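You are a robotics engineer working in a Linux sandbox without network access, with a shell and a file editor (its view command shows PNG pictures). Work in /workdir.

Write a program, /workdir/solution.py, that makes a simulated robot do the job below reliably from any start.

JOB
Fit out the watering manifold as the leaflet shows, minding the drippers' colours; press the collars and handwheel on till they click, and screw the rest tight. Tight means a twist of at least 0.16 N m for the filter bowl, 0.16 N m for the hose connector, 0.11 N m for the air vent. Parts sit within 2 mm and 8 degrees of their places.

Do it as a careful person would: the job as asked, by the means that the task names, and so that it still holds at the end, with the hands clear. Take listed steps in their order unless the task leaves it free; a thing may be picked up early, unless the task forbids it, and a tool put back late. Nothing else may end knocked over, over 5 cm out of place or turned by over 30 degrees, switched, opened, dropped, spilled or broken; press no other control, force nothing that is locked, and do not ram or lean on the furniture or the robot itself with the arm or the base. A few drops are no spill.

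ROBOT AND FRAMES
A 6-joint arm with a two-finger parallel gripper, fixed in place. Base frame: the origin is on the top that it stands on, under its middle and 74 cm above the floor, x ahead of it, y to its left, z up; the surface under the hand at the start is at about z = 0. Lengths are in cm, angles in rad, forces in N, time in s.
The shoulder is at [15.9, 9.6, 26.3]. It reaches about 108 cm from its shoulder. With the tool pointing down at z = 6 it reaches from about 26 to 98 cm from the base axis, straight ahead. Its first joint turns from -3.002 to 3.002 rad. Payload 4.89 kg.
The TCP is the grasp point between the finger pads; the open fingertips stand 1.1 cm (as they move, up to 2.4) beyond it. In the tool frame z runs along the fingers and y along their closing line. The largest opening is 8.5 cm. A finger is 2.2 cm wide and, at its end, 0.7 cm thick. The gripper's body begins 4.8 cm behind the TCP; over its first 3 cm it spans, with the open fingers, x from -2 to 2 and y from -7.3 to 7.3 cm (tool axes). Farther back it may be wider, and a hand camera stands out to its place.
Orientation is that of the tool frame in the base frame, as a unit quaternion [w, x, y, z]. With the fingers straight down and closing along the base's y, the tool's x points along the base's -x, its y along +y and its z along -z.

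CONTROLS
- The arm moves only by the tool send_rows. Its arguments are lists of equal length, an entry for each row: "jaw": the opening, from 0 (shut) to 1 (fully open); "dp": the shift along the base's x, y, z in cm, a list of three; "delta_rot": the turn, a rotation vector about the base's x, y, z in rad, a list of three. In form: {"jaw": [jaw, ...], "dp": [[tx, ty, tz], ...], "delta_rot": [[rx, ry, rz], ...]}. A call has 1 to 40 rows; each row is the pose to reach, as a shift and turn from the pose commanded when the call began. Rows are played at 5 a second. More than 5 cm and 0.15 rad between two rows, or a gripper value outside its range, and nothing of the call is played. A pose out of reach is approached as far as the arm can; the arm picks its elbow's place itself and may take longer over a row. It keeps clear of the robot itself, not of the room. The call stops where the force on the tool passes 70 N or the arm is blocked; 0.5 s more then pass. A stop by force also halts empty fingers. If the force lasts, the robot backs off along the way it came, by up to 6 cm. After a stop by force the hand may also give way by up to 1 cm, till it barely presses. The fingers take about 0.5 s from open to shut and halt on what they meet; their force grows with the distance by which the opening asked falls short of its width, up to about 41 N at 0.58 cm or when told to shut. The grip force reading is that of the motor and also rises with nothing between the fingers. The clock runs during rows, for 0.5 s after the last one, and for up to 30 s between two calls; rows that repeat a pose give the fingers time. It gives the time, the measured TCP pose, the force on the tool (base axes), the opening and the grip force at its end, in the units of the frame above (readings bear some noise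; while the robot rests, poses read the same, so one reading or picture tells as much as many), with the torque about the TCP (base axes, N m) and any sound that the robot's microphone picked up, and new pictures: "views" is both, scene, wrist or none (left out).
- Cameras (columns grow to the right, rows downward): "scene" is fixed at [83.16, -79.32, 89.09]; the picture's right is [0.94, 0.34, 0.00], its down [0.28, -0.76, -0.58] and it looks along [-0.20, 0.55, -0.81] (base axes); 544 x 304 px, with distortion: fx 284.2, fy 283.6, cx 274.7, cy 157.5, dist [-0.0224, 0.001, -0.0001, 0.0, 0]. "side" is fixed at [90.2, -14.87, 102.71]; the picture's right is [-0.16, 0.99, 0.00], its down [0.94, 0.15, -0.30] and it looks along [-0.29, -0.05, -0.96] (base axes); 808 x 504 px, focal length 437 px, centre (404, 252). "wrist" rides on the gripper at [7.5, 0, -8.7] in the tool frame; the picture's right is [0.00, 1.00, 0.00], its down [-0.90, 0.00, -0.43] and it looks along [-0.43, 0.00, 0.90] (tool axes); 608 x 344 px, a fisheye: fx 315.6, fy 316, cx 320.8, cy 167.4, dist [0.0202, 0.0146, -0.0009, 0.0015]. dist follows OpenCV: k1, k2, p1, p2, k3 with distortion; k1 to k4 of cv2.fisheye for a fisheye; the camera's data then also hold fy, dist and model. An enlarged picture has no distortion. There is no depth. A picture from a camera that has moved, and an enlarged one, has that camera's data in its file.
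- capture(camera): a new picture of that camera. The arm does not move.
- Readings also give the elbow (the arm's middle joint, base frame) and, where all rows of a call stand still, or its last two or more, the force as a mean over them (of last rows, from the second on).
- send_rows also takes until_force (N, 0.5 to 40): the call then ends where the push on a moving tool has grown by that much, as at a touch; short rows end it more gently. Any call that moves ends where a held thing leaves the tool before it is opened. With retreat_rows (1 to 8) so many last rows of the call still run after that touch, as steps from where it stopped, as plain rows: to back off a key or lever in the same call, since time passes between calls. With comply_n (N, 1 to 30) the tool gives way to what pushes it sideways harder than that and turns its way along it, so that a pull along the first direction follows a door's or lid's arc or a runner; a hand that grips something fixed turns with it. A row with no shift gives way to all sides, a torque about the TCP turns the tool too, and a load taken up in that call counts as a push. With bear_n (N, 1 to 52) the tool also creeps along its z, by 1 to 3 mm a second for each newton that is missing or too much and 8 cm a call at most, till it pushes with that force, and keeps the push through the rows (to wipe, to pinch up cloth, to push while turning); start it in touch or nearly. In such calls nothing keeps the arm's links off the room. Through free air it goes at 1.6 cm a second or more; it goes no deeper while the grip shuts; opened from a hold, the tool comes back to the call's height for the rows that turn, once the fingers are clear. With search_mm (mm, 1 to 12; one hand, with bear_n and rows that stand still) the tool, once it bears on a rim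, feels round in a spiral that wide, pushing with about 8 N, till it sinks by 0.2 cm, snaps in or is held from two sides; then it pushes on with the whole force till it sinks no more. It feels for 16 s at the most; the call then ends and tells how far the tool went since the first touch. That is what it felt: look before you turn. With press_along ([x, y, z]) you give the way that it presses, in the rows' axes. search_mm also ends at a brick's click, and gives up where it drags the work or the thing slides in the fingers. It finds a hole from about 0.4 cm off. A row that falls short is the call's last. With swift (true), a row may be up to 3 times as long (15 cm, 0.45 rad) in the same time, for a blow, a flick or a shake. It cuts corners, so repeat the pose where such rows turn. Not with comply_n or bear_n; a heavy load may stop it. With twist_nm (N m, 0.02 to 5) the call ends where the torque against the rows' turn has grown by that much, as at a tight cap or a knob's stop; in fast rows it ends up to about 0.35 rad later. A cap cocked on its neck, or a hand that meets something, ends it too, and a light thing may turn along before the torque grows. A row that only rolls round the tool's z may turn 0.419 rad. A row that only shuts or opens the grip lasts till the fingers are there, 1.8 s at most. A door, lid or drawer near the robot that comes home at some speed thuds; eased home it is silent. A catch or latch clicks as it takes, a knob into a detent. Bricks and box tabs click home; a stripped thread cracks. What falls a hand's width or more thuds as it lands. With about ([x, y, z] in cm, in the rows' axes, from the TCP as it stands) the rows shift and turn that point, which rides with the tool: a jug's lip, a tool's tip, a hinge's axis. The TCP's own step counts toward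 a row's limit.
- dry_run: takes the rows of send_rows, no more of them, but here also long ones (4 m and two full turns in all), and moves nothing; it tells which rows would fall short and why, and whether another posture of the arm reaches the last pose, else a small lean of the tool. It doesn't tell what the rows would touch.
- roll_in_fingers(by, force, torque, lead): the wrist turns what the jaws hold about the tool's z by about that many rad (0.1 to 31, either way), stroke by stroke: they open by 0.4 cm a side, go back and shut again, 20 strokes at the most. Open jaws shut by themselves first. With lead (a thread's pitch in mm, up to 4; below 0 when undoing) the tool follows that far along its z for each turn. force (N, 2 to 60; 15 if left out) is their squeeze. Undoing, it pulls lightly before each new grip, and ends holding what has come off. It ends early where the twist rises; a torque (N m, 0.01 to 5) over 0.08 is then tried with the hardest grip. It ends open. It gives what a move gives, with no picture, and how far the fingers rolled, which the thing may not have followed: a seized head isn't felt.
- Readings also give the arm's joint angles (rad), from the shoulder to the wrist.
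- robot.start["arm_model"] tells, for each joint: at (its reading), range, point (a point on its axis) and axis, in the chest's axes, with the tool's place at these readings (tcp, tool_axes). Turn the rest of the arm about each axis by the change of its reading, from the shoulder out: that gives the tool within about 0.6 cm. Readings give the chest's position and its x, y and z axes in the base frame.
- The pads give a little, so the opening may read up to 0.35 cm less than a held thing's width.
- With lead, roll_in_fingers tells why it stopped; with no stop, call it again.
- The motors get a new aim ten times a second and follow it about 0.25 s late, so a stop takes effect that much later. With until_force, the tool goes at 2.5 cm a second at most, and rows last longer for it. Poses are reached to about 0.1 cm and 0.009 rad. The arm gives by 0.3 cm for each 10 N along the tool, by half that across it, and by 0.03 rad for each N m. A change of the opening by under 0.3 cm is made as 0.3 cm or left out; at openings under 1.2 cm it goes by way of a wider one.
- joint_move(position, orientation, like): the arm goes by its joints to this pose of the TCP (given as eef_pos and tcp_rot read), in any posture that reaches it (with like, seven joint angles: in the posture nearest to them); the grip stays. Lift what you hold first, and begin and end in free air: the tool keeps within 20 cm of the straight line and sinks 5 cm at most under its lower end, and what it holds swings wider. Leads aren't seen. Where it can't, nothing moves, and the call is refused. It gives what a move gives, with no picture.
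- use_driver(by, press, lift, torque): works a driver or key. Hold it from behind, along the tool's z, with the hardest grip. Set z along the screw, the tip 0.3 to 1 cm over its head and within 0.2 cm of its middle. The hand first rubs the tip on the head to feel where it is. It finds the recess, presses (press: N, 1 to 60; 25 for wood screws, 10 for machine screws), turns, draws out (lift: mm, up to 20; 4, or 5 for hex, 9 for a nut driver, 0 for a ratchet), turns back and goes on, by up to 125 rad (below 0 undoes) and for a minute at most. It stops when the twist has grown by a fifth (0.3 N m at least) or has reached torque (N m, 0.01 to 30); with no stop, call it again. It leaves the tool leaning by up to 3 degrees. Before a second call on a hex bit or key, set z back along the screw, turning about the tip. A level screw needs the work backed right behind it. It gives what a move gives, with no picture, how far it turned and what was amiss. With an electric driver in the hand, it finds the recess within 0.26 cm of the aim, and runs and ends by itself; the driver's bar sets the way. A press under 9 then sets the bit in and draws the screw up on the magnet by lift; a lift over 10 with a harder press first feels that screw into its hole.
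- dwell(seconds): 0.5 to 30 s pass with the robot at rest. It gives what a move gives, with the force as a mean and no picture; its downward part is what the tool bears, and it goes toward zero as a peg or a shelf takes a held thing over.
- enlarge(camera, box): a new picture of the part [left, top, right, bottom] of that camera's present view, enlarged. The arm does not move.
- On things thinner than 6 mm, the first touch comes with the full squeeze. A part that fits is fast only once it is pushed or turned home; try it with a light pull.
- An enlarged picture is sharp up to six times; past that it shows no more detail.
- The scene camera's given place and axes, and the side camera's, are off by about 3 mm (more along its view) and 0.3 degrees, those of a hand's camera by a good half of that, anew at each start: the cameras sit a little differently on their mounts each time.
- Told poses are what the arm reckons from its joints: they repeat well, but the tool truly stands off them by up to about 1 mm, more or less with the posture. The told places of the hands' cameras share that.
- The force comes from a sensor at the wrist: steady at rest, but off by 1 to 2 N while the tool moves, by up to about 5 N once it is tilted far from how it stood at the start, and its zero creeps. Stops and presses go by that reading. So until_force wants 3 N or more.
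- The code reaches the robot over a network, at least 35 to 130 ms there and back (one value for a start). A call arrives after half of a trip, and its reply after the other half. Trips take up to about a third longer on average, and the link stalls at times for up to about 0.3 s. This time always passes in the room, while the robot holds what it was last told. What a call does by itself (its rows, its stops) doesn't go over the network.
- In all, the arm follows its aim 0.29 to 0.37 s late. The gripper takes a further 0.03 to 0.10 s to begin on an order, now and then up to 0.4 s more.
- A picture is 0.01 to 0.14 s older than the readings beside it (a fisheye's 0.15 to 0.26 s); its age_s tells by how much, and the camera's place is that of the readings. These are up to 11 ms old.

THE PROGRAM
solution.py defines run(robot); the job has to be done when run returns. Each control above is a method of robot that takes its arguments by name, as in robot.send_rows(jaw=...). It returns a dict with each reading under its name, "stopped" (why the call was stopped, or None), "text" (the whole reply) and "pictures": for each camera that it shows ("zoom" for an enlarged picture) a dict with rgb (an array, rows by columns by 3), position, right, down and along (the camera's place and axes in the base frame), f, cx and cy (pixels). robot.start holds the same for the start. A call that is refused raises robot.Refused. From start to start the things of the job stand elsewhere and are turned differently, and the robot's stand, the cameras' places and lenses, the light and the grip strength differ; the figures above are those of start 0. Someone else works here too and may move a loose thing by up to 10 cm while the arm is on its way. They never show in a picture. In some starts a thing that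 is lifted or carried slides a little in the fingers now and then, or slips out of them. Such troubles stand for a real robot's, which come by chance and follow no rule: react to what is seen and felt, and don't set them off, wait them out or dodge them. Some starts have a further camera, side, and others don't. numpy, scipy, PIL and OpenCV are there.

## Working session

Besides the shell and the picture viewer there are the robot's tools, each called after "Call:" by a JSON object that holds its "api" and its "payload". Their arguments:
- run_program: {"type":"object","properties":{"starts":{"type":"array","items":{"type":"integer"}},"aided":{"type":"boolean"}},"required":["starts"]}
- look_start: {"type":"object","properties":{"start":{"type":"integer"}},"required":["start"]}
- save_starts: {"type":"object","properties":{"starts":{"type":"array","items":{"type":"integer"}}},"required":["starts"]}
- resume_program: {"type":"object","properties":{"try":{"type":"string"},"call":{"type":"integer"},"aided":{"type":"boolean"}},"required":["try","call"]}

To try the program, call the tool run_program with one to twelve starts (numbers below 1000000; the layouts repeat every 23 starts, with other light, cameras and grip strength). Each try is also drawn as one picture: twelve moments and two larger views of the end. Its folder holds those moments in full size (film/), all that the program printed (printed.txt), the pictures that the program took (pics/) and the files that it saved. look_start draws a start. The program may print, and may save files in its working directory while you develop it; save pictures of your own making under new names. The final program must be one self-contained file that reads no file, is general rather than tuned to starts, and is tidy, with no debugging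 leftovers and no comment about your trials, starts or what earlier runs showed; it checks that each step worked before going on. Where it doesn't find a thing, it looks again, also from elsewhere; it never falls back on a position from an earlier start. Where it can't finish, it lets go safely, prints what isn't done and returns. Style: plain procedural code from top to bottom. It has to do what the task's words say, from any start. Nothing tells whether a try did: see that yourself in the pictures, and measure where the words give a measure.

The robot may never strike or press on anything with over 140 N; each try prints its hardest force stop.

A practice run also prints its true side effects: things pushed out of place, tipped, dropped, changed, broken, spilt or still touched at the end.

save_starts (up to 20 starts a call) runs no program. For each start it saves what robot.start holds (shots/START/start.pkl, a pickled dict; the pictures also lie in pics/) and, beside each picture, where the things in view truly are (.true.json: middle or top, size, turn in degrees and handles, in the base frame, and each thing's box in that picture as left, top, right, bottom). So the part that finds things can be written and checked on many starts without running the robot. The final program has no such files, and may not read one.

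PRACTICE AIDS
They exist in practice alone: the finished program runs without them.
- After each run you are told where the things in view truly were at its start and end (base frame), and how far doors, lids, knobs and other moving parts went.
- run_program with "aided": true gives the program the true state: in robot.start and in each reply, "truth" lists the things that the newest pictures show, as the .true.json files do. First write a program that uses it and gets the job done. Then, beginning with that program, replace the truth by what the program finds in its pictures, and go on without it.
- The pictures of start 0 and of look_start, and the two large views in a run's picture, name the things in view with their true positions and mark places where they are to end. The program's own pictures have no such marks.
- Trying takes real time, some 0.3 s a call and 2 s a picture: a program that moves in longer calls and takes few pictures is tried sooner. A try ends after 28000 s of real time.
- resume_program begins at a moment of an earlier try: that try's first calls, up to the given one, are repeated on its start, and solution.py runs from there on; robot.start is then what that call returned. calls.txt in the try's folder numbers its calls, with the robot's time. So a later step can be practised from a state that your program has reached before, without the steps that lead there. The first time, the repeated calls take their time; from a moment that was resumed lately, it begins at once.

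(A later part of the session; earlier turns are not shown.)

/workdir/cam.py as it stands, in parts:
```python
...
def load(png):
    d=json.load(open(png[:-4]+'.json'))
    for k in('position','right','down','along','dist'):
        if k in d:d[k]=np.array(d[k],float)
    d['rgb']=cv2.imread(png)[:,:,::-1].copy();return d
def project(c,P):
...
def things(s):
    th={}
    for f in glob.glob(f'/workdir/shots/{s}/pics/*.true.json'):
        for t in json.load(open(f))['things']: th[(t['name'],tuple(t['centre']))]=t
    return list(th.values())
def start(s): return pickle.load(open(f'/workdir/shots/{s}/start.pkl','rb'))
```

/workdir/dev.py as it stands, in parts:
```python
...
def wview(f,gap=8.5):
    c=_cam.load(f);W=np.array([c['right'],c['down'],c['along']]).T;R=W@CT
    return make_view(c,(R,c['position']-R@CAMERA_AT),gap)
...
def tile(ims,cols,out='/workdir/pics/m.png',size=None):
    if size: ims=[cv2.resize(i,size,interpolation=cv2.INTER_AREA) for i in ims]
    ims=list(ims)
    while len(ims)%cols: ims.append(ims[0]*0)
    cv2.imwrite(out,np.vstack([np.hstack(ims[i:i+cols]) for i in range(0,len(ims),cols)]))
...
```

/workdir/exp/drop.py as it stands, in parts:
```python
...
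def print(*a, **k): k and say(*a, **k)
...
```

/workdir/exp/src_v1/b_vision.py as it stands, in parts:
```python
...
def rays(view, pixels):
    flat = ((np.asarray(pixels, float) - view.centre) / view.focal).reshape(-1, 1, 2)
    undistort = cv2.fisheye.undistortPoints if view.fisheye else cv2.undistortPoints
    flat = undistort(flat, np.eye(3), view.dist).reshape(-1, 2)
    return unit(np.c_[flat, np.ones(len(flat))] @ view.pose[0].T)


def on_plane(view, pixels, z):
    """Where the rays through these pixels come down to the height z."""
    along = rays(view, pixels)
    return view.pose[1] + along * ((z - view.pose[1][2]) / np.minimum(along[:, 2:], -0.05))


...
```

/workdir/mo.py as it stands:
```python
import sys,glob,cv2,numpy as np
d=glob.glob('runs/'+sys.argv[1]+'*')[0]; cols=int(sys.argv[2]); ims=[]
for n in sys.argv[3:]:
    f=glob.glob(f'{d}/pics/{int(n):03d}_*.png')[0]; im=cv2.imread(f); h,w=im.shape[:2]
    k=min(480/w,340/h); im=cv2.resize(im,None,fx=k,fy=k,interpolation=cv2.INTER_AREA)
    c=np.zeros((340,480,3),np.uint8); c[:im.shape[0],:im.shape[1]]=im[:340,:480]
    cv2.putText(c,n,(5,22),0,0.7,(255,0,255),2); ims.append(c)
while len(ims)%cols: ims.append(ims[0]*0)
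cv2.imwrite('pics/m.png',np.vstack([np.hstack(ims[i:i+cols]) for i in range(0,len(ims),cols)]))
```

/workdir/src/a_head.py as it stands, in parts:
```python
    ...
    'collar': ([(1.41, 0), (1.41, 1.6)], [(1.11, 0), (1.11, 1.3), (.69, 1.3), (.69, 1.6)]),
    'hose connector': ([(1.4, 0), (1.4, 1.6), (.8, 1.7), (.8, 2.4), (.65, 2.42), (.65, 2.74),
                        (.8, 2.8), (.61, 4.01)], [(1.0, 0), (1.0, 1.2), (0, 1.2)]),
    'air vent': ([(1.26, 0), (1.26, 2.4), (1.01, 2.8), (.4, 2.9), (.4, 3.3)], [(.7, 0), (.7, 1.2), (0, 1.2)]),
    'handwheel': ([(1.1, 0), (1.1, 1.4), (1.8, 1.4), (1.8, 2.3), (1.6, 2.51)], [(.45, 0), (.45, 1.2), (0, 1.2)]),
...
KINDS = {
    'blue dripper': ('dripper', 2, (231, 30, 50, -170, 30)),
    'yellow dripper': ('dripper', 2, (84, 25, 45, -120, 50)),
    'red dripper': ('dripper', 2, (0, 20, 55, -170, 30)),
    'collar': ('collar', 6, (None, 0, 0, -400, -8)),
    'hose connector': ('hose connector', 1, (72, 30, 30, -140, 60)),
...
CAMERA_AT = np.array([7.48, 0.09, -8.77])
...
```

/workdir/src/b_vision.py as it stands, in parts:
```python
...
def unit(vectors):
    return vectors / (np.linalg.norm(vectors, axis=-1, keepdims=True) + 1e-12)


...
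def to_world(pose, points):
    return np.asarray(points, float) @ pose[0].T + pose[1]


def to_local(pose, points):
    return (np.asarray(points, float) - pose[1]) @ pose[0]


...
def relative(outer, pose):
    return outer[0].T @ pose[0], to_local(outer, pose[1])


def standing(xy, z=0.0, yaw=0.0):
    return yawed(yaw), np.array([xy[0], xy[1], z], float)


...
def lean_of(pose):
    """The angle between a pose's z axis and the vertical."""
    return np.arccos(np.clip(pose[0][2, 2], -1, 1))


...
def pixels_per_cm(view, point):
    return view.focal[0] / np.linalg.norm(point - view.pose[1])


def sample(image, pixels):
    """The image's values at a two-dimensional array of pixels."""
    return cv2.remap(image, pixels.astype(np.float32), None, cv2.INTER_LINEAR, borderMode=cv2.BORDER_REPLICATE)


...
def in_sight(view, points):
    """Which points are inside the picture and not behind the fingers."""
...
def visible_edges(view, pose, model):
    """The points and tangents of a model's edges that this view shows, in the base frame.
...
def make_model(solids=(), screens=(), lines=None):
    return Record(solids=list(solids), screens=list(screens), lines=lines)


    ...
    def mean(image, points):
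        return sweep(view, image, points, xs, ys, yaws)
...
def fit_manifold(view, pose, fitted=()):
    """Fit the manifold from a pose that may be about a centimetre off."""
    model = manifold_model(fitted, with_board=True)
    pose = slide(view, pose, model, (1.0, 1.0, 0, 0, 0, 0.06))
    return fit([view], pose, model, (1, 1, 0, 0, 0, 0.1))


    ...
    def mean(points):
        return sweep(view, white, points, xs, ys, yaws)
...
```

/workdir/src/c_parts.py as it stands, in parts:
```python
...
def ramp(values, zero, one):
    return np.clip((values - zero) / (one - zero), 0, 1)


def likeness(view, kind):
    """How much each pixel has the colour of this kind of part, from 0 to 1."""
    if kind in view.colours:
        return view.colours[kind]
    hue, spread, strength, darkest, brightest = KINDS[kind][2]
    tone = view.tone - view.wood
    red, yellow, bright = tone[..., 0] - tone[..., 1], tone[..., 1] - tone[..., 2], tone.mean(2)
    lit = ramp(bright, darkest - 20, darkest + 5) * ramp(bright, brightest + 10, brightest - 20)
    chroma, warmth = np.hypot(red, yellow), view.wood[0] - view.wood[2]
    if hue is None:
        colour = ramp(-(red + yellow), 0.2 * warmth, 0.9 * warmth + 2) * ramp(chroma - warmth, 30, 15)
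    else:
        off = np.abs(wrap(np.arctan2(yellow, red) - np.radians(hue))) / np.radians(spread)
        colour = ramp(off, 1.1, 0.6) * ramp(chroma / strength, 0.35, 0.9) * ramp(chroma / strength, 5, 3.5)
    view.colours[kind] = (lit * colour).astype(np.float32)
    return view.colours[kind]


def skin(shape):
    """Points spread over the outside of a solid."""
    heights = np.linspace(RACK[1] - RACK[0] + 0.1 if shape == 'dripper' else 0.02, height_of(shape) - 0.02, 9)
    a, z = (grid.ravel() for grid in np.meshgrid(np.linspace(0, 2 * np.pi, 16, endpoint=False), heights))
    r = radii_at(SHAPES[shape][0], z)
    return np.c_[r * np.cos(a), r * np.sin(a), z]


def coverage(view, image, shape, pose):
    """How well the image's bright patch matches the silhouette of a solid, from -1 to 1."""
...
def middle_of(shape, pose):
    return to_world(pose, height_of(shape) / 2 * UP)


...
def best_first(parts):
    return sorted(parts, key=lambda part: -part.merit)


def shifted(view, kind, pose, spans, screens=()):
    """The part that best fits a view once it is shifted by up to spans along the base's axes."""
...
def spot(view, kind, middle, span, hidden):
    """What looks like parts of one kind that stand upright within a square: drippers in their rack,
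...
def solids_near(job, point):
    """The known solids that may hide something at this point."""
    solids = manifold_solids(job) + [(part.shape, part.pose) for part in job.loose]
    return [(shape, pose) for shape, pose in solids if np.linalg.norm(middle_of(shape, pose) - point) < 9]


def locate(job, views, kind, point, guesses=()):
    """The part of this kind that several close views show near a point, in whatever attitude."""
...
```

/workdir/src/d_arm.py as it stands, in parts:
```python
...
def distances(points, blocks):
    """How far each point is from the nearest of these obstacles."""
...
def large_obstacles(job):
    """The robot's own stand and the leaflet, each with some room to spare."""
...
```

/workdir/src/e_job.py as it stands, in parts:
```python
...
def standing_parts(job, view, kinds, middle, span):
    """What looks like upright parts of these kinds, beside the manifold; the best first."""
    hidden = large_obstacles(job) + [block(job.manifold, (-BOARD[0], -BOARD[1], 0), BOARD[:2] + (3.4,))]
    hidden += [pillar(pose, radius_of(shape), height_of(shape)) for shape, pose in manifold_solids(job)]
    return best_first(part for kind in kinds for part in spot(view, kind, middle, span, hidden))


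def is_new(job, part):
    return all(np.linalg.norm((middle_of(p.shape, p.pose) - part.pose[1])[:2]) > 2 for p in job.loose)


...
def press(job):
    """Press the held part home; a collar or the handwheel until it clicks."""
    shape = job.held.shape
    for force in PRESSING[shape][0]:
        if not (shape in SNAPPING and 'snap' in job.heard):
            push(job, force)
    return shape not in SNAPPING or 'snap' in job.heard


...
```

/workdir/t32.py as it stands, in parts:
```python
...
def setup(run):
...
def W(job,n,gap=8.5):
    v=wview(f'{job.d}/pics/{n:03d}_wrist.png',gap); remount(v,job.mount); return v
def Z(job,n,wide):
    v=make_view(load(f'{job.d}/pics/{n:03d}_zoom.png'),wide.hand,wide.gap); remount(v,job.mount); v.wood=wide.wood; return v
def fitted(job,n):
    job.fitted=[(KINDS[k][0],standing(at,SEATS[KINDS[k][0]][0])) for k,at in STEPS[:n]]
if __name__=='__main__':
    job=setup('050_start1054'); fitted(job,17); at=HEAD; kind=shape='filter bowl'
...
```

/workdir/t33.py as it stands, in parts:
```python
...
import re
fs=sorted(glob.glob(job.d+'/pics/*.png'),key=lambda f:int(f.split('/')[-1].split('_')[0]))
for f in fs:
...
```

Call:
{"api": "save_starts", "payload": {"starts": [20070,20071,20072,20073,20074,20075,20076,20077,20078,20079,20080,20081,20082,20083,20084,20085,20086,20087,20088,20089]}}

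```text
shots/20070: start.pkl, pics/000_scene.true.json, pics/000_wrist.true.json, pics/000_side.true.json
shots/20071: start.pkl, pics/000_scene.true.json, pics/000_wrist.true.json, pics/000_side.true.json
shots/20072: start.pkl, pics/000_scene.true.json, pics/000_wrist.true.json, pics/000_side.true.json
shots/20073: start.pkl, pics/000_scene.true.json, pics/000_wrist.true.json, pics/000_side.true.json
shots/20074: start.pkl, pics/000_scene.true.json, pics/000_wrist.true.json, pics/000_side.true.json
shots/20075: start.pkl, pics/000_scene.true.json, pics/000_wrist.true.json, pics/000_side.true.json
shots/20076: start.pkl, pics/000_scene.true.json, pics/000_wrist.true.json, pics/000_side.true.json
start 20077: the simulator could not run this start; take another
shots/20078: start.pkl, pics/000_scene.true.json, pics/000_wrist.true.json, pics/000_side.true.json
shots/20079: start.pkl, pics/000_scene.true.json, pics/000_wrist.true.json, pics/000_side.true.json
shots/20080: start.pkl, pics/000_scene.true.json, pics/000_wrist.true.json, pics/000_side.true.json
shots/20081: start.pkl, pics/000_scene.true.json, pics/000_wrist.true.json, pics/000_side.true.json
shots/20082: start.pkl, pics/000_scene.true.json, pics/000_wrist.true.json, pics/000_side.true.json
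shots/20083: start.pkl, pics/000_scene.true.json, pics/000_wrist.true.json, pics/000_side.true.json
shots/20084: start.pkl, pics/000_scene.true.json, pics/000_wrist.true.json, pics/000_side.true.json
shots/20085: start.pkl, pics/000_scene.true.json, pics/000_wrist.true.json, pics/000_side.true.json
shots/20086: start.pkl, pics/000_scene.true.json, pics/000_wrist.true.json, pics/000_side.true.json
shots/20087: start.pkl, pics/000_scene.true.json, pics/000_wrist.true.json, pics/000_side.true.json
shots/20088: start.pkl, pics/000_scene.true.json, pics/000_wrist.true.json, pics/000_side.true.json
shots/20089: start.pkl, pics/000_scene.true.json, pics/000_wrist.true.json, pics/000_side.true.json
```

Call:
{"api": "save_starts", "payload": {"starts": [20090,20091,20092,20093,20094,20095,20096,20097,20098,20099,20100,20101,20102,20103,20104,20105,20106,20107,20108,20109]}}

```text
shots/20090: start.pkl, pics/000_scene.true.json, pics/000_wrist.true.json, pics/000_side.true.json
shots/20091: start.pkl, pics/000_scene.true.json, pics/000_wrist.true.json, pics/000_side.true.json
shots/20092: start.pkl, pics/000_scene.true.json, pics/000_wrist.true.json, pics/000_side.true.json
shots/20093: start.pkl, pics/000_scene.true.json, pics/000_wrist.true.json, pics/000_side.true.json
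shots/20094: start.pkl, pics/000_scene.true.json, pics/000_wrist.true.json, pics/000_side.true.json
shots/20095: start.pkl, pics/000_scene.true.json, pics/000_wrist.true.json, pics/000_side.true.json
shots/20096: start.pkl, pics/000_scene.true.json, pics/000_wrist.true.json, pics/000_side.true.json
shots/20097: start.pkl, pics/000_scene.true.json, pics/000_wrist.true.json, pics/000_side.true.json
shots/20098: start.pkl, pics/000_scene.true.json, pics/000_wrist.true.json, pics/000_side.true.json
shots/20099: start.pkl, pics/000_scene.true.json, pics/000_wrist.true.json, pics/000_side.true.json
shots/20100: start.pkl, pics/000_scene.true.json, pics/000_wrist.true.json, pics/000_side.true.json
shots/20101: start.pkl, pics/000_scene.true.json, pics/000_wrist.true.json, pics/000_side.true.json
shots/20102: start.pkl, pics/000_scene.true.json, pics/000_wrist.true.json, pics/000_side.true.json
shots/20103: start.pkl, pics/000_scene.true.json, pics/000_wrist.true.json, pics/000_side.true.json
shots/20104: start.pkl, pics/000_scene.true.json, pics/000_wrist.true.json, pics/000_side.true.json
shots/20105: start.pkl, pics/000_scene.true.json, pics/000_wrist.true.json, pics/000_side.true.json
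shots/20106: start.pkl, pics/000_scene.true.json, pics/000_wrist.true.json, pics/000_side.true.json
shots/20107: start.pkl, pics/000_scene.true.json, pics/000_wrist.true.json, pics/000_side.true.json
shots/20108: start.pkl, pics/000_scene.true.json, pics/000_wrist.true.json, pics/000_side.true.json
shots/20109: start.pkl, pics/000_scene.true.json, pics/000_wrist.true.json, pics/000_side.true.json
```

Call:
{"api": "save_starts", "payload": {"starts": [20110,20111,20112,20113,20114,20115,20116,20117,20118,20119,20120,20121,20122,20123,20124,20125,20126,20127,20128,20129]}}

```text
shots/20110: start.pkl, pics/000_scene.true.json, pics/000_wrist.true.json, pics/000_side.true.json
shots/20111: start.pkl, pics/000_scene.true.json, pics/000_wrist.true.json, pics/000_side.true.json
shots/20112: start.pkl, pics/000_scene.true.json, pics/000_wrist.true.json, pics/000_side.true.json
shots/20113: start.pkl, pics/000_scene.true.json, pics/000_wrist.true.json, pics/000_side.true.json
shots/20114: start.pkl, pics/000_scene.true.json, pics/000_wrist.true.json, pics/000_side.true.json
shots/20115: start.pkl, pics/000_scene.true.json, pics/000_wrist.true.json, pics/000_side.true.json
shots/20116: start.pkl, pics/000_scene.true.json, pics/000_wrist.true.json, pics/000_side.true.json
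shots/20117: start.pkl, pics/000_scene.true.json, pics/000_wrist.true.json, pics/000_side.true.json
shots/20118: start.pkl, pics/000_scene.true.json, pics/000_wrist.true.json, pics/000_side.true.json
shots/20119: start.pkl, pics/000_scene.true.json, pics/000_wrist.true.json, pics/000_side.true.json
shots/20120: start.pkl, pics/000_scene.true.json, pics/000_wrist.true.json, pics/000_side.true.json
shots/20121: start.pkl, pics/000_scene.true.json, pics/000_wrist.true.json, pics/000_side.true.json
shots/20122: start.pkl, pics/000_scene.true.json, pics/000_wrist.true.json, pics/000_side.true.json
shots/20123: start.pkl, pics/000_scene.true.json, pics/000_wrist.true.json, pics/000_side.true.json
shots/20124: start.pkl, pics/000_scene.true.json, pics/000_wrist.true.json, pics/000_side.true.json
shots/20125: start.pkl, pics/000_scene.true.json, pics/000_wrist.true.json, pics/000_side.true.json
shots/20126: start.pkl, pics/000_scene.true.json, pics/000_wrist.true.json, pics/000_side.true.json
shots/20127: start.pkl, pics/000_scene.true.json, pics/000_wrist.true.json, pics/000_side.true.json
shots/20128: start.pkl, pics/000_scene.true.json, pics/000_wrist.true.json, pics/000_side.true.json
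shots/20129: start.pkl, pics/000_scene.true.json, pics/000_wrist.true.json, pics/000_side.true.json
```

```bash
cd /workdir && nproc; cat > t34.py <<'P'
# gather, per run: calibrated job and the survey views
from t32 import *
from multiprocessing import Pool
def one(d):
    job=setup(d.split('/')[1]); s=int(d.split('start')[1])
    fs=sorted(glob.glob(d+'/pics/*.png'),key=lambda f:int(f.split('/')[-1].split('_')[0]))
    fs=[f for f in fs if 'wrist' in f or 'zoom' in f][6:]
    views=[];nw=0
    for f in fs:
        n=int(f.split('/')[-1].split('_')[0])
        if 'wrist' in f:
            nw+=1
            if nw>2: break
            wide=n; views.append((n,None))
        else: views.append((n,wide))
    truth=[(t['name'].replace('locking ',''),np.array(t['centre'][:2])) for t in things(s%23) if t['name'].replace('locking ','') in KINDS]
    for kind in ('hose connector','air vent','handwheel'):
        if any(k==kind for k,_ in truth): continue
        ps=[]
        for n,w in views:
            if w: ps+=standing_parts(job,Z(job,n,W(job,w)),[kind],to_world(job.manifold,(26,0,0)),30)
        p=best_first(ps)[:1]
        if p and p[0].merit>0.6: truth.append((kind,p[0].pose[1][:2]))
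        else: print('no',kind,s)
    return s,vars(job),views,truth
if __name__=='__main__':
    R=Pool(4).map(one,sorted(glob.glob('runs/049_*')+glob.glob('runs/050_*')))
    pickle.dump(R,open('bench.pkl','wb'))
P
time python3 t34.py | grep -v '^\['
```

```text
2
no hose connector 1049
no hose connector 1036
no air vent 1036
no handwheel 1044
no handwheel 1039
real	0m51.630s
user	1m38.040s
sys	0m2.253s
```

```bash
cd /workdir && cat > t35.py <<'P'
from t32 import *
import t32, dev
from multiprocessing import Pool
R=pickle.load(open('bench.pkl','rb')); BY={s%23:(j,t) for s,j,v,t in R}
def views_of(item):
    if isinstance(item,int):
        j,t=BY[item%23]; return item,Record(**j),t,[wview(f'shots/{item}/pics/000_wrist.png')]
    s,j,vs,t=item; job=Record(**j)
    return s,job,t,[W(job,n) if w is None else Z(job,n,W(job,w)) for n,w in vs]
def one(item):
    s,job,truth,views=views_of(item); out=[]
    hidden=large_obstacles(job)
    for v in views:
        for kind,xy in truth:
            shape=KINDS[kind][0]; pose=standing(xy,0.6*(shape=='dripper')); m=middle_of(shape,pose)
            if not in_sight(v,m+np.array([[2.5,0,0],[-2.5,0,0],[0,2.5,0],[0,-2.5,0],[0,0,4]])).all(): continue
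            if distances(np.linspace(m,v.pose[1],60),hidden).min()<1.5 or unit(v.pose[1]-m)[2]<0.6: continue
            if pixels_per_cm(v,m)<5.5: continue
            f=[p for p in spot(v,kind,m,6,hidden) if np.linalg.norm(p.pose[1][:2]-xy)<1.2]
            p=best_first(f)[0] if f else shifted(v,kind,pose,(.6,.6,0))
            out.append((s,kind,bool(f),p.merit,coverage(v,likeness(v,kind),shape,p.pose),v.fisheye,tuple(v.wood)))
    return out
ITEMS=list(R)+[int(d.split('/')[1]) for d in sorted(glob.glob('shots/*')) if os.path.exists(d+'/start.pkl')]
if __name__=='__main__':
    rows=sum(Pool(2).map(one,ITEMS),[]); pickle.dump(rows,open('rows.pkl','wb'))
    for kind in KINDS:
        r=[x for x in rows if x[1]==kind]; c=np.array([x[4] for x in r])
        miss=[x for x in r if not(x[2] and x[3]>0.42)]
        per={}
        for x in r: per.setdefault(x[0],[]).append(x[4])
        worst=sorted((round(float(np.mean(v)),2),s) for s,v in per.items())[:6]
        print(f'{kind:15s} n {len(r)} missed {len(miss)} cov pct',np.percentile(c,[1,5,25,50]).round(2),worst)
P
time python3 t35.py
```

```text
blue dripper    n 216 missed 0 cov pct [0.76 0.78 0.87 0.92] [(0.77, 20038), (0.77, 20088), (0.78, 4), (0.78, 20040), (0.78, 20076), (0.79, 20055)]
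yellow dripper  n 194 missed 0 cov pct [0.53 0.71 0.86 0.93] [(0.2, 16), (0.57, 20055), (0.58, 20107), (0.66, 17), (0.7, 20037), (0.7, 20112)]
red dripper     n 177 missed 0 cov pct [0.78 0.84 0.95 0.98] [(0.62, 16), (0.78, 20), (0.81, 20107), (0.81, 20112), (0.82, 13), (0.84, 20055)]
collar          n 513 missed 16 cov pct [0.1  0.19 0.47 0.64] [(0.1, 1047), (0.12, 6), (0.14, 20076), (0.17, 2), (0.17, 20093), (0.2, 20027)]
hose connector  n 73 missed 5 cov pct [0.53 0.66 0.84 0.99] [(0.5, 20089), (0.54, 20068), (0.55, 20074), (0.66, 20022), (0.66, 20043), (0.69, 20114)]
air vent        n 70 missed 0 cov pct [0.35 0.44 0.63 0.76] [(0.26, 20052), (0.43, 1037), (0.44, 1040), (0.46, 1042), (0.5, 21), (0.55, 1052)]
handwheel       n 57 missed 0 cov pct [0.95 0.97 1.   1.  ] [(0.95, 1041), (0.96, 20020), (0.97, 18), (0.97, 20018), (0.98, 20034), (0.98, 20052)]
filter seal     n 56 missed 0 cov pct [0.69 0.93 0.99 1.  ] [(0.71, 1047), (0.91, 20122), (0.94, 1041), (0.97, 1040), (0.98, 1037), (0.98, 1042)]
filter screen   n 85 missed 4 cov pct [0.13 0.33 0.55 0.64] [(0.14, 20052), (0.18, 1037), (0.32, 21), (0.33, 1040), (0.35, 20110), (0.37, 20032)]
filter bowl     n 59 missed 0 cov pct [0.84 0.87 0.92 0.93] [(0.84, 20052), (0.85, 20068), (0.87, 20022), (0.87, 20089), (0.88, 1040), (0.88, 20103)]
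real	0m40.254s
user	1m14.192s
sys	0m1.513s
```

```bash
cd /workdir && cat > t36.py <<'P'
from t35 import *
rows=pickle.load(open('rows.pkl','rb'))
print([(x[0],x[1],x[2],round(x[3],2),round(x[4],2),x[5]) for x in rows if x[1]!='collar' and not(x[2] and x[3]>0.42)])
ims=[]
for want,kind in [(1047,'collar'),(6,'collar'),(20076,'collar'),(2,'collar'),(20093,'collar'),(20027,'collar'),(1041,'collar'),(1040,'collar'),(20052,'filter screen'),(1037,'filter screen'),(20052,'air vent'),(1040,'filter screen')]:
    item=next(i for i in ITEMS if (i if isinstance(i,int) else i[0])==want)
    s,job,truth,views=views_of(item); done=False
    for v in views:
        for k,xy in truth:
            shape=KINDS[k][0]; pose=standing(xy); m=middle_of(shape,pose)
            if done or k!=kind or not in_sight(v,m+np.array([[2.5,0,0],[-2.5,0,0],[0,2.5,0],[0,-2.5,0],[0,0,4]])).all() or pixels_per_cm(v,m)<5.5: continue
            done=True; pose=shifted(v,kind,pose,(.6,.6,0)).pose
            t=sample(v.tone,project(v,to_world(pose,skin(shape)*[.7,.7,1]))[None])[0]
            a=np.linspace(0,6.28,30); ring=sample(v.tone,project(v,m+np.c_[np.cos(a),np.sin(a),0*a]*3)[None])[0]
            f=lambda t:f"warm {np.percentile(t[:,0]-t[:,2],[10,50,90]).round()} br {np.percentile(t.mean(1)-v.wood.mean(),[10,50,90]).round()}"
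            print(s,kind,'wood',v.wood.round(),round(v.wood[0]-v.wood[2]),'| part',f(t),'| ring',f(ring))
            c=project(v,m); rgb=np.clip(np.exp(v.tone/100)-25,0,255).astype(np.uint8)[...,::-1]
            cr=lambda im:cv2.resize(cv2.getRectSubPix(im,(100,100),tuple(map(float,c))),(200,200))
            ims.append(np.hstack([cr(np.ascontiguousarray(rgb)),cr(cv2.cvtColor((255*likeness(v,kind)).astype(np.uint8),cv2.COLOR_GRAY2BGR))]))
tile(ims,4)
P
python3 t36.py
```

```text
[(1037, 'filter screen', True, 0.37, 0.25, False), (1047, 'filter screen', True, 0.38, 0.41, False), (1055, 'filter screen', True, 0.39, 0.55, False), (11, 'hose connector', False, 0.76, 0.99, True), (20017, 'hose connector', False, 0.83, 0.99, True), (20028, 'hose connector', False, 0.76, 0.82, True), (20068, 'hose connector', True, 0.42, 0.54, True), (20098, 'filter screen', True, 0.38, 0.4, True), (21, 'hose connector', False, 0.86, 0.82, True)]
1047 collar wood [558. 549. 538.] 20 | part warm [10. 11. 20.] br [-149.  -45.  -37.] | ring warm [19. 22. 26.] br [-11.  -6.   2.]
6 collar wood [544. 538. 529.] 15 | part warm [ 7.  9. 15.] br [-118.  -48.  -38.] | ring warm [16. 18. 24.] br [-16.  -6.  -1.]
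20076 collar wood [554. 540. 524.] 30 | part warm [16. 17. 25.] br [-141.  -64.  -58.] | ring warm [31. 34. 37.] br [-22.  -9.  -2.]
2 collar wood [543. 535. 523.] 20 | part warm [ 8. 10. 27.] br [-167.  -90.  -57.] | ring warm [19. 21. 26.] br [-7.  2.  5.]
20093 collar wood [557. 551. 542.] 15 | part warm [ 5.  7. 21.] br [-141.  -77.  -59.] | ring warm [16. 16. 19.] br [-5. -2.  1.]
20027 collar wood [543. 535. 522.] 22 | part warm [ 9. 10. 20.] br [-160.  -50.  -41.] | ring warm [21. 24. 28.] br [-17.  -6.   2.]
1041 collar wood [533. 530. 526.] 7 | part warm [-13. -12.  -6.] br [-155.  -57.  -48.] | ring warm [ 6.  7. 11.] br [-19.  -6.   3.]
1040 collar wood [538. 531. 518.] 21 | part warm [ 8.  8. 10.] br [-60. -44. -41.] | ring warm [22. 24. 26.] br [-12.  -5.  -2.]
20052 filter screen wood [538. 532. 524.] 14 | part warm [ 5. 10. 13.] br [-87. -37.  10.] | ring warm [22. 26. 29.] br [-42. -27. -14.]
1037 filter screen wood [546. 537. 530.] 17 | part warm [ 5.  8. 13.] br [-55. -27.  13.] | ring warm [10. 21. 25.] br [-43. -20.  -8.]
20052 air vent wood [538. 532. 524.] 14 | part warm [ 6.  7. 14.] br [-26.  14.  24.] | ring warm [18. 21. 28.] br [-34.  -5.   1.]
1040 filter screen wood [541. 533. 520.] 21 | part warm [ 5. 11. 14.] br [-61. -31.  15.] | ring warm [10. 26. 30.] br [-32. -13.  -7.]
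```

View /workdir/pics/m.png

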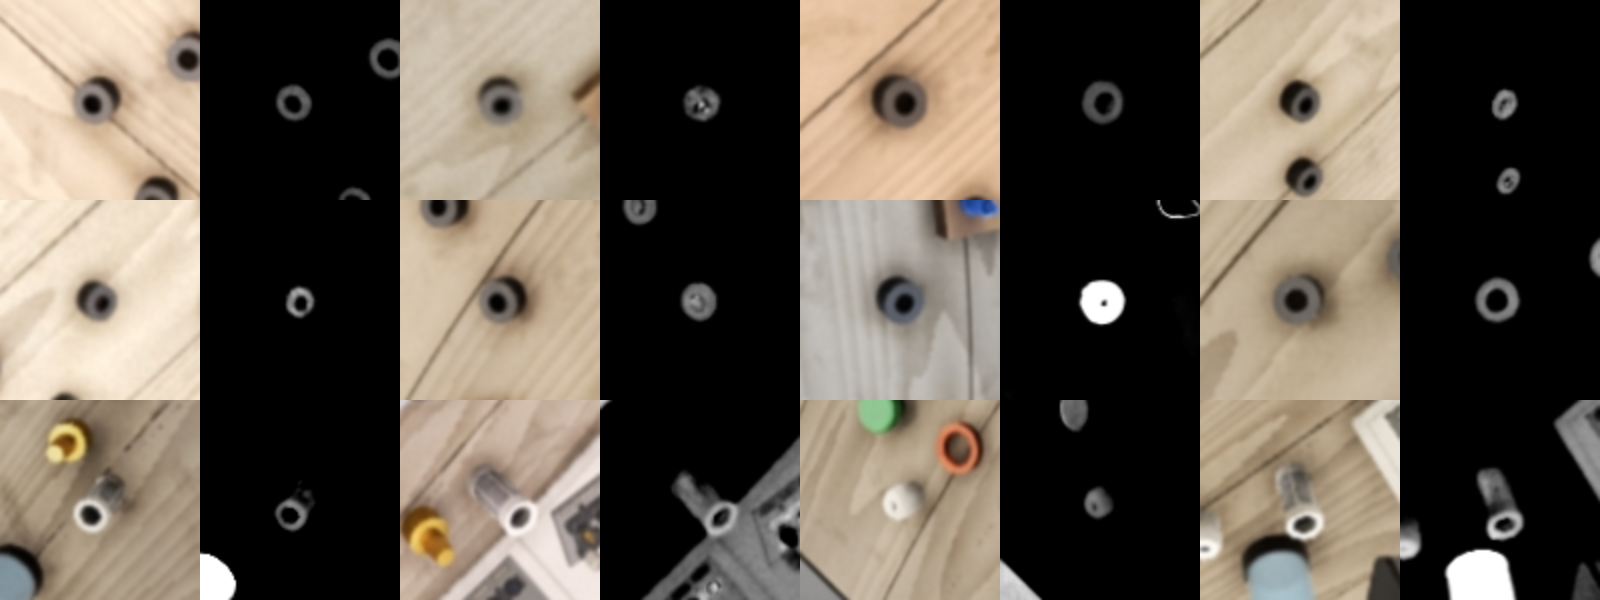

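```bash
cd /workdir && cp -r src src_bak49 && cat > var.sh <<'P'
#!/bin/bash
python3 - "$1" <<'Q'
import sys,re
f='/workdir/src/c_parts.py'; s=open(f).read()
s=re.sub(r"(    if hue is None:\n).*?(    else:\n)",lambda m:m.group(1)+"        colour = "+sys.argv[1]+" * ramp(chroma - warmth, 30, 15)\n"+m.group(2),s,1,re.S)
open(f,'w').write(s)
Q
echo "## $1"; python3 t35.py | grep "collar\|vent\|screen"
P
chmod +x var.sh
./var.sh "ramp(np.clip(-0.2 * bright, 0, 16) - red - yellow, 3, 11)"
./var.sh "ramp(np.clip(-0.15 * bright, -2, 16) - red - yellow, 2, 9)"
./var.sh "ramp(np.clip(-0.15 * bright, 0, 16) - red - yellow, 3, 9)"
./var.sh "ramp(np.clip(-0.12 * bright, 0, 16) - red - yellow, 2, 11)"
./var.sh "ramp(np.clip(-0.25 * bright, 0, 18) - red - yellow, 3, 12)"
```

```text
## ramp(np.clip(-0.2 * bright, 0, 16) - red - yellow, 3, 11)
collar          n 513 missed 0 cov pct [0.57 0.72 0.91 0.97] [(0.57, 20112), (0.62, 20031), (0.62, 20078), (0.66, 16), (0.7, 20107), (0.74, 20120)]
air vent        n 70 missed 0 cov pct [0.57 0.72 0.83 0.92] [(0.38, 20052), (0.69, 21), (0.69, 1048), (0.75, 20066), (0.78, 1043), (0.79, 1037)]
filter screen   n 85 missed 6 cov pct [0.62 0.65 0.74 0.83] [(0.63, 20098), (0.64, 20052), (0.67, 19), (0.67, 1043), (0.67, 1047), (0.7, 1037)]
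## ramp(np.clip(-0.15 * bright, -2, 16) - red - yellow, 2, 9)
collar          n 513 missed 0 cov pct [0.63 0.79 0.94 0.99] [(0.57, 20112), (0.66, 16), (0.68, 20031), (0.7, 20107), (0.73, 20078), (0.81, 1047)]
air vent        n 70 missed 0 cov pct [0.57 0.74 0.87 0.95] [(0.35, 20052), (0.72, 21), (0.72, 1048), (0.75, 20066), (0.8, 12), (0.8, 20100)]
filter screen   n 85 missed 4 cov pct [0.65 0.66 0.77 0.89] [(0.64, 20052), (0.66, 20098), (0.68, 1049), (0.69, 1053), (0.7, 1043), (0.71, 1047)]
## ramp(np.clip(-0.15 * bright, 0, 16) - red - yellow, 3, 9)
collar          n 513 missed 0 cov pct [0.63 0.82 0.94 0.99] [(0.57, 20112), (0.66, 16), (0.7, 20107), (0.74, 20031), (0.79, 20078), (0.8, 1047)]
air vent        n 70 missed 0 cov pct [0.69 0.83 0.94 0.98] [(0.48, 20052), (0.78, 21), (0.84, 20054), (0.85, 1037), (0.85, 1057), (0.86, 1048)]
filter screen   n 85 missed 2 cov pct [0.62 0.67 0.77 0.9 ] [(0.65, 19), (0.66, 20052), (0.67, 20098), (0.68, 1047), (0.7, 1037), (0.71, 1043)]
## ramp(np.clip(-0.12 * bright, 0, 16) - red - yellow, 2, 11)
collar          n 513 missed 0 cov pct [0.62 0.8  0.93 0.98] [(0.57, 20112), (0.66, 16), (0.7, 6), (0.7, 20107), (0.74, 1047), (0.76, 20093)]
air vent        n 70 missed 0 cov pct [0.57 0.73 0.84 0.93] [(0.41, 20052), (0.69, 21), (0.69, 1048), (0.77, 1037), (0.78, 20066), (0.79, 20054)]
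filter screen   n 85 missed 1 cov pct [0.53 0.6  0.77 0.86] [(0.52, 20052), (0.53, 20098), (0.59, 19), (0.61, 1037), (0.61, 1047), (0.67, 21)]
## ramp(np.clip(-0.25 * bright, 0, 18) - red - yellow, 3, 12)
collar          n 513 missed 1 cov pct [0.37 0.56 0.9  0.96] [(0.45, 20078), (0.5, 20031), (0.57, 20112), (0.59, 20120), (0.66, 16), (0.67, 20029)]
air vent        n 70 missed 0 cov pct [0.53 0.64 0.78 0.89] [(0.36, 20052), (0.64, 21), (0.64, 1048), (0.64, 20045), (0.65, 1043), (0.66, 20066)]
filter screen   n 85 missed 9 cov pct [0.49 0.56 0.69 0.78] [(0.59, 1046), (0.6, 1043), (0.64, 20098), (0.65, 1042), (0.65, 1053), (0.66, 20052)]<stdin>:3: DeprecationWarning: 'count' is passed as positional argument
<stdin>:3: DeprecationWarning: 'count' is passed as positional argument
<stdin>:3: DeprecationWarning: 'count' is passed as positional argument
<stdin>:3: DeprecationWarning: 'count' is passed as positional argument
<stdin>:3: DeprecationWarning: 'count' is passed as positional argument
```

```bash
cd /workdir && python3 - <<'P'
f='src/c_parts.py'; s=open(f).read()
a=s.index("    if hue is None:"); b=s.index("    else:",a)
s=s[:a]+'''    if hue is None:
        shade = np.clip(-0.15 * bright, 0, 16)         # wood is that much warmer where it is darker
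        colour = ramp(shade - red - yellow, 3, 9) * ramp(chroma - warmth, 30, 15)
'''+s[b:]
open(f,'w').write(s)
P
cat > t37.py <<'P'
from t35 import *
def fp(item):
    s,j,vs,truth=item; job=Record(**j); out=[]
    if s in (1054,): last=600
    elif s==1047: last=550
    else: last=9999
    fs=sorted(glob.glob(job.d+'/pics/*.png'),key=lambda f:int(f.split('/')[-1].split('_')[0]))
    for f in fs:
        n=int(f.split('/')[-1].split('_')[0])
        if n>last: break
        if 'wrist' in f: wn=n;w=None
        if 'zoom' not in f: continue
        w=w or W(job,wn,4.5); v=Z(job,n,w)
        mid=on_plane(v,np.array(v.size)/2,1)[0]
        if np.abs(to_local(job.manifold,mid)[:2]/[16,11]).max()<1: continue
        job.loose=[]
        for p in standing_parts(job,v,['collar','air vent','filter screen','filter bowl'],mid,14):
            if p.merit<0.45 or not is_new(job,p): continue
            job.loose.append(p)
            d,k=min((np.linalg.norm(xy-p.pose[1][:2]),k) for k,xy in truth)
            c=project(v,middle_of(p.shape,p.pose)); r=int(8*pixels_per_cm(v,p.pose[1]))
            good=d<1 and k==p.kind
            out.append((s,n,p.kind,p.merit,good,k,d,None if good else cv2.resize(cv2.getRectSubPix(cv2.imread(f),(r,r),tuple(map(float,c))),(150,150)),p.pose[1]))
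    return out
if __name__=='__main__':
    rows=sum(Pool(2).map(fp,R),[])
    for kind in ('collar','air vent','filter screen','filter bowl'):
        print(kind,'true',np.percentile([r[3] for r in rows if r[2]==kind and r[4]],[0,5,25,50]).round(2))
    bad=sorted([r for r in rows if not r[4]],key=lambda r:-r[3]); seen=[]; ims=[]
    for r in bad:
        if any(r[0]==o[0] and r[2]==o[2] and np.linalg.norm(r[8]-o[8])<1 for o in seen): continue
        seen.append(r); im=r[7]; cv2.putText(im,f'{r[0]}/{r[1]}',(2,14),0,.5,(255,0,255),1); cv2.putText(im,f'{r[2].split()[-1]} {r[3]:.2f}',(2,144),0,.55,(255,0,255),2); ims.append(im)
    print(len(ims)); tile(ims[:48],12)
P
time python3 t37.py
```

```text
collar true [0.51 0.78 0.89 0.95]
air vent true [0.45 0.82 0.96 0.98]
filter screen true [0.46 0.53 0.7  1.03]
filter bowl true [0.56 0.59 0.77 0.87]
60
real	2m30.497s
user	4m38.050s
sys	0m3.837s
```

View /workdir/pics/m.png

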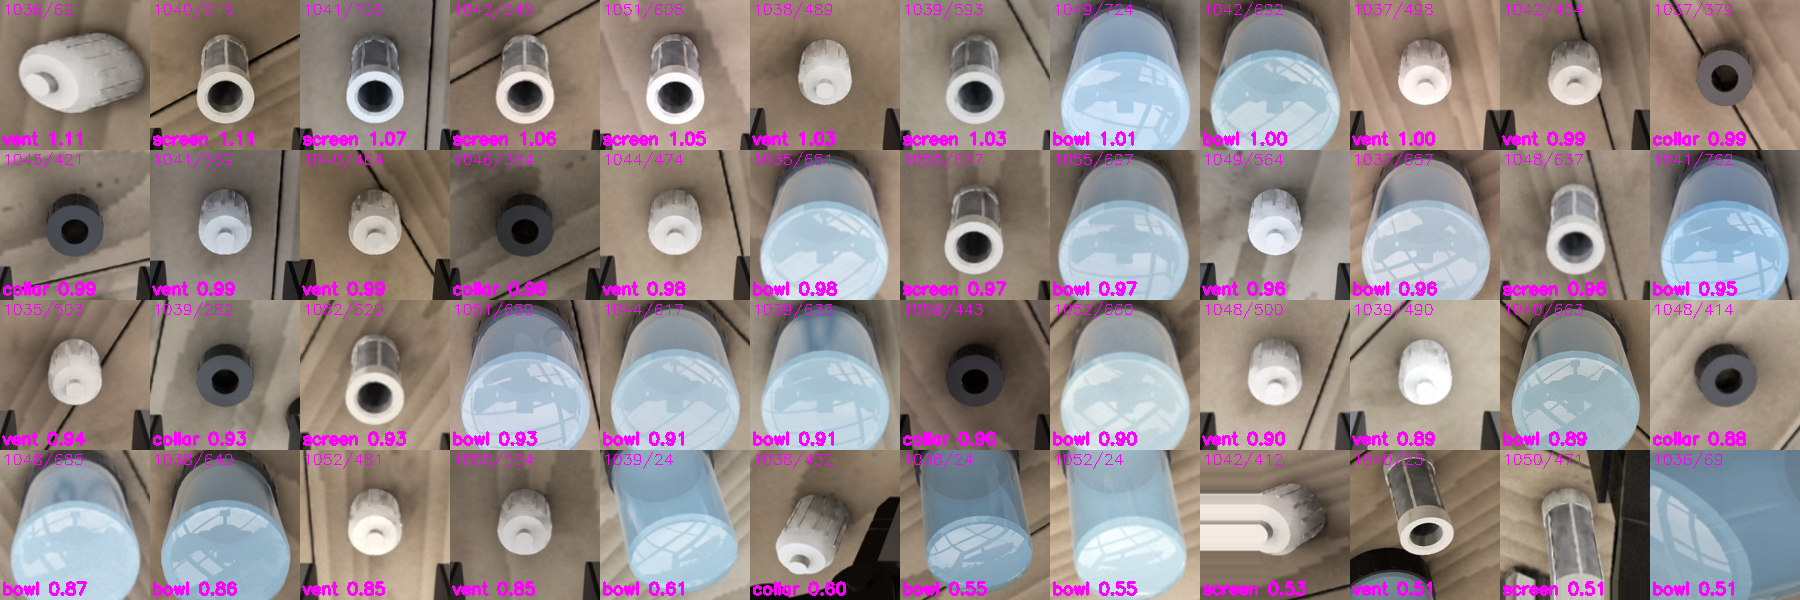

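```bash
cd /workdir && grep -h "examined" runs/03[4-9]*/log.txt runs/04[0-2]*/log.txt | python3 -c "
import sys,re,collections
d=collections.defaultdict(list)
for l in sys.stdin:
    m=re.match(r'\s*examined (.*?) \[.*?\] lean (\S+) (\S+) \[(.*)\]',l)
    if not m: continue
    x,y,z=map(float,m[4].split()); on=abs(x)<14 and abs(y)<8
    d[(m[1].split()[-1],on)].append(float(m[3]))
for k in sorted(d): print(k,sorted(d[k]))
"
cat > t38.py <<'P'
from t32 import *
job=setup('050_start1047'); fitted(job,10)
job.manifold,q=fit_manifold(W(job,399,3.7),job.manifold,job.fitted); print(q)
fs=sorted(glob.glob(job.d+'/pics/*.png'),key=lambda f:int(f.split('/')[-1].split('_')[0]))
for tri in ((415,420,425),(429,434,438),(454,460,470),(475,479,483),(487,491,497),(501,505,510),(531,536,541),(545,549,554),(567,571,576)):
    views=[Z(job,n+1,W(job,n)) for n in tri]
    A=np.zeros((3,3));b=np.zeros(3)
    for v in views:
        d=rays(v,np.array(v.size)/2)[0];M=np.eye(3)-np.outer(d,d);A+=M;b+=M@v.pose[1]
    point=np.linalg.solve(A,b)
    part=locate(job,views,'collar',point)
    print(tri,to_local(job.manifold,point),to_local(job.manifold,part.pose[1]),round(lean_of(part.pose),2),round(part.merit,2))
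P
python3 t38.py; ls runs/*/drop_*.pkl | wc -l; grep -l "drops(" t*.py
```

```text
('bowl', False) [0.69, 0.79, 0.82, 0.84]
('bowl', True) [0.66, 0.77]
('collar', False) [0.27, 0.3, 0.34, 0.42, 0.42, 0.43, 0.46, 0.47, 0.48, 0.69, 0.72, 0.73, 0.73, 0.75, 0.77, 0.8, 0.81, 0.84, 0.84, 0.84, 0.85, 0.86, 0.88, 0.9, 0.9, 0.91, 0.91, 0.92, 0.92, 0.93, 0.94, 0.95, 0.98, 0.99]
('collar', True) [0.13, 0.17, 0.22, 0.22, 0.24, 0.27, 0.28, 0.28, 0.3, 0.32, 0.35, 0.59, 0.66, 0.72, 0.72, 0.74, 0.75, 0.77, 0.77, 0.81]
('connector', False) [0.85, 0.94, 1.0, 1.08]
('connector', True) [1.02]
('dripper', False) [0.67, 0.73, 0.74, 0.75, 0.77, 0.78, 0.78, 0.79, 0.8, 0.81, 0.81, 0.81, 0.81, 0.81, 0.82, 0.82, 0.82, 0.83, 0.83, 0.83, 0.84, 0.85, 0.85, 0.87, 0.88, 0.89, 0.89, 0.92, 0.93, 0.96, 0.98]
('dripper', True) [0.69, 0.99]
('handwheel', False) [0.87, 0.89, 0.89, 0.9, 0.9, 0.92, 0.92, 0.94, 1.01, 1.02]
('handwheel', True) [0.98]
('screen', False) [0.88, 0.91, 0.92]
('screen', True) [0.11, 0.11, 0.16, 0.17, 0.26, 0.26, 0.27]
('seal', False) [0.27, 0.33, 0.35, 0.37, 0.4, 0.41, 0.43, 0.44, 0.45, 0.46, 0.47]
('seal', True) [0.22, 0.25, 0.28, 0.39, 0.4, 0.4, 0.42, 0.44, 0.62, 0.98, 1.0, 1.03, 1.07, 1.09, 1.09, 1.1, 1.12, 1.13, 1.14, 1.15, 1.15, 1.15]
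('vent', False) [0.73, 0.73, 0.74, 0.75, 0.76]
('vent', True) [0.17, 0.18, 0.18, 0.2, 0.21, 0.25, 0.25]
[35.245  9.233 -0.   ] -46.06532655646161 [ 0.059 -0.066 -0.19   0.002  0.     0.   ]
0.5368056732627002
(415, 420, 425) [-57.779   4.876   1.281] [-56.559   5.011   1.082] 1.62 0.48
(429, 434, 438) [-63.228   3.736  -1.018] [-65.092   4.979   1.867] 1.91 0.5
(454, 460, 470) [-31.942  43.62    0.524] [-33.163  45.269   1.384] 1.38 0.28
(475, 479, 483) [-68.685  18.152  -2.768] [-67.501  14.489   1.18 ] 2.05 0.44
(487, 491, 497) [-70.827  14.483   1.07 ] [-71.742  16.011   0.738] 1.0 0.41
(501, 505, 510) [ 8.269 -0.096  1.936] [ 9.306 -4.19   1.043] 1.13 0.14
(531, 536, 541) [-0.603  1.998  3.921] [-1.19   4.744  0.9  ] 1.14 0.35
(545, 549, 554) [ 4.516 -4.89   3.822] [ 2.087 -3.388  3.794] 0.01 0.44
(567, 571, 576) [ 5.517 -3.117  1.182] [ 2.076 -3.375  3.804] 0.01 0.41
31
t19.py
t20.py
t21.py
```

```bash
cd /workdir && cat > t38.py <<'P'
from t32 import *
import dev
if len(sys.argv)>1: exec(open('src_bak49/c_parts.py').read(),vars(dev)); locate=dev.locate
job=setup('050_start1047'); fitted(job,10)
job.manifold,q=fit_manifold(W(job,399,3.7),job.manifold,job.fitted); print(q)
ims=[]
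for tri in ((501,505,510),(531,536,541),(545,549,554),(567,571,576)):
    views=[Z(job,n+1,W(job,n)) for n in tri]
    point=to_world(views[0].hand,CAMERA_AT+25*unit(np.array([-0.36,0,1])))
    part=locate(job,views,'collar',point)
    print(tri,to_local(job.manifold,point),to_local(job.manifold,middle_of('collar',part.pose)),round(lean_of(part.pose),2),round(part.merit,2),[len(visible_edges(v,part.pose,make_model([('collar',standing((0,0)))],[(o,relative(part.pose,p)) for o,p in solids_near(job,point)]))[0]) for v in views])
for n in (562,584):
    h=W(job,n).hand; print(n,to_local(job.manifold,to_world(h,(0,0,5.5+2))),np.pi-lean_of(h))
P
python3 t38.py old
```

```text
[35.245  9.233 -0.   ] -46.06532655646161 [ 0.059 -0.066 -0.19   0.002  0.     0.   ]
0.5368056732627002
(501, 505, 510) [24.407 17.47  14.113] [24.485 13.228  1.805] 1.67 0.0 [0, 0, 0]
(531, 536, 541) [-0.638  2.03   4.532] [-1.673  3.998  3.212] 1.98 0.09 [97, 99, 97]
(545, 549, 554) [ 4.499 -4.82   4.468] [ 5.634 -3.1    1.834] 1.13 0.64 [14, 10, 76]
(567, 571, 576) [ 5.517 -3.097  1.763] [ 6.354 -3.358  4.582] 3.1 0.21 [94, 94, 95]
562 [ 5.438 -3.161  1.566] 0.006712687181840593
584 [ 6.092 -3.255  1.366] 0.012236906003686432
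```

```bash
cd /workdir && cat > cl.py <<'P'
import sys,glob
L=[l.split() for l in open(glob.glob('runs/'+sys.argv[1]+'*/calls.txt')[0]) if l[0].isdigit()]
ab={'send_rows':'','dry_run':'d','capture':'C','enlarge':'E','roll_in_fingers':'ROLL'}
out=''
for a,l in zip(L,L[1:]):
    if int(sys.argv[2])<=int(l[0])<=int(sys.argv[3]):
        k=l[3]; out+=(f'\n[{l[0]}@{l[1]}]C' if k=='capture' else ' '+ab[k]+(f'{float(l[1])-float(a[1]):.1f}' if k in('send_rows','roll_in_fingers') else ''))
print(out)
P
python3 cl.py 050_start1048 290 450; head -3 runs/050_start1048/calls.txt; ls runs/050_start1048/pics | grep png | sed -n '/^36/,/^44/p' | tr '\n' ' '; grep -h "passed its limit" runs/0[34]*/log.txt | cut -c1-200 | head -20
```

```text
 E d 2.9 1.4
[294@396.6]C E 1.4 3.0 1.1 1.0 1.1 1.0 1.1 1.4 1.4 d 3.2
[307@412.9]C E 1.2 1.0 1.1 1.0 1.1 3.0 3.1 2.5 3.2 4.4 1.1 1.8 1.7
[322@439.3]C E d 3.8 1.4
[327@445.4]C E 1.5 3.1 1.4 1.5 d 4.1
[335@457.4]C E 1.2 1.0 1.0 1.1 1.0 3.1 1.0 2.9 2.3 3.4 1.5 1.6
[349@478.7]C E d 3.8 1.5
[354@484.8]C E 1.3 1.1 1.0 1.1 1.0 3.3 1.0 1.7 1.6 2.0 d 2.2 1.6
[369@504.5]C E 1.7 d 2.5 1.2
[375@510.6]C E 1.5 1.0 1.0 1.1 1.0 3.1 1.0 1.5 1.4 d 4.4
[388@528.0]C E 1.2 1.1 1.0 1.0 1.1 3.0 1.1 1.0 3.4 2.6 3.3 4.2 1.8 1.7
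[404@555.7]C E d 1.9 1.4
[409@559.8]C E 3.5 1.5 1.4 d 3.0
[416@569.7]C 2.5
[418@572.3]C E 1.1 1.1 1.0 1.1 2.3 ROLL62.2 ROLL19.6 1.4 2.3
[429@664.6]C E d 3.0 1.3
[434@679.4]C E 1.5 1.0 1.1 3.2 1.5 1.4 d 4.3 4.0 1.4 1.9 d 1.3 1.2
[450@704.5]C
1 0.9 s dry_run
2 4.3 s send_rows
3 4.4 s capture
364_wrist.png 365_zoom.png 369_wrist.png 370_zoom.png 377_wrist.png 378_zoom.png 392_wrist.png 393_zoom.png 398_wrist.png 399_zoom.png 413_wrist.png 414_zoom.png 420_wrist.png 421_zoom.png 433_wrist.png 434_zoom.png 450_wrist.png 451_zoom.png 455_wrist.png 456_zoom.png 463_wrist.png 465_wrist.png 466_zoom.png 477_wrist.png 478_zoom.png 483_wrist.png 484_zoom.png 499_wrist.png 500_zoom.png 508_wrist.png 510_wrist.png 511_zoom.png 521_wrist.png 522_zoom.png 526_wrist.png 527_zoom.png 534_wrist.png 536_wrist.png 537_zoom.png 559_wrist.png 560_zoom.png 565_wrist.png 566_zoom.png 581_wrist.png 582_zoom.png 591_wrist.png 593_wrist.png 594_zoom.png 607_wrist.png 608_zoom.png 613_wrist.png 614_zoom.png 636_wrist.png 637_zoom.png 648_wrist.png 650_wrist.png 651_zoom.png 661_wrist.png 662_zoom.png 666_wrist.png 667_zoom.png 684_wrist.png 685_zoom.png 698_wrist.png 699_zoom.png 711_wrist.png 712_zoom.png 716_wrist.png       stopped stopped in row 1: the force on the tool passed its limit at 162 N (the readings are from after the stop); the commanded pose is now the measured one 878.1 [ 84.74 -49.74   3.35]
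```

```bash
cd /workdir && python3 mo.py 050_start1048 4 399 414 421 434; grep -h "gripped.* gap 0.0 " runs/0[234]*/log.txt | cut -c1-150
```

```text
  gripped handwheel [ 87.354 -44.12    0.   ] gap 0.0 35.8 [0.87 0.48 0.05] tilt 0.17 axis [ 0.166 -0.004 -0.986] 1.419
  gripped collar [33.478 -5.316 -0.   ] gap 0.0 33.1 [0.3  0.66 0.45] tilt 0.01 axis [-0.004 -0.006 -1.   ] -1.573
  gripped collar [11.605 47.221 -0.   ] gap 0.0 28.0 [-0.46 -0.29  0.43] tilt 0.01 axis [-0.006 -0.003 -1.   ] -1.571
  gripped collar [14.228 45.39  -0.   ] gap 0.0 36.1 [-0.22  0.02 -0.66] tilt 0.01 axis [ 0.006  0.001 -1.   ] 1.578
  gripped yellow dripper [68.507  3.586  0.405] gap 0.0 31.1 [-0.5   0.75  6.01] tilt 0.17 axis [ 0.748 -0.581 -0.322] 1.405
  gripped filter seal [ 85.558 -47.566  -0.   ] gap 0.0 39.9 [ 0.24 -1.22  6.27] tilt 0.2 axis [ 0.191 -0.003 -0.982] 1.393
  gripped filter seal [ 85.181 -48.432  -0.   ] gap 0.0 39.9 [-0.29 -0.56  5.41] tilt 0.2 axis [ 0.201  0.002 -0.98 ] 1.436
```

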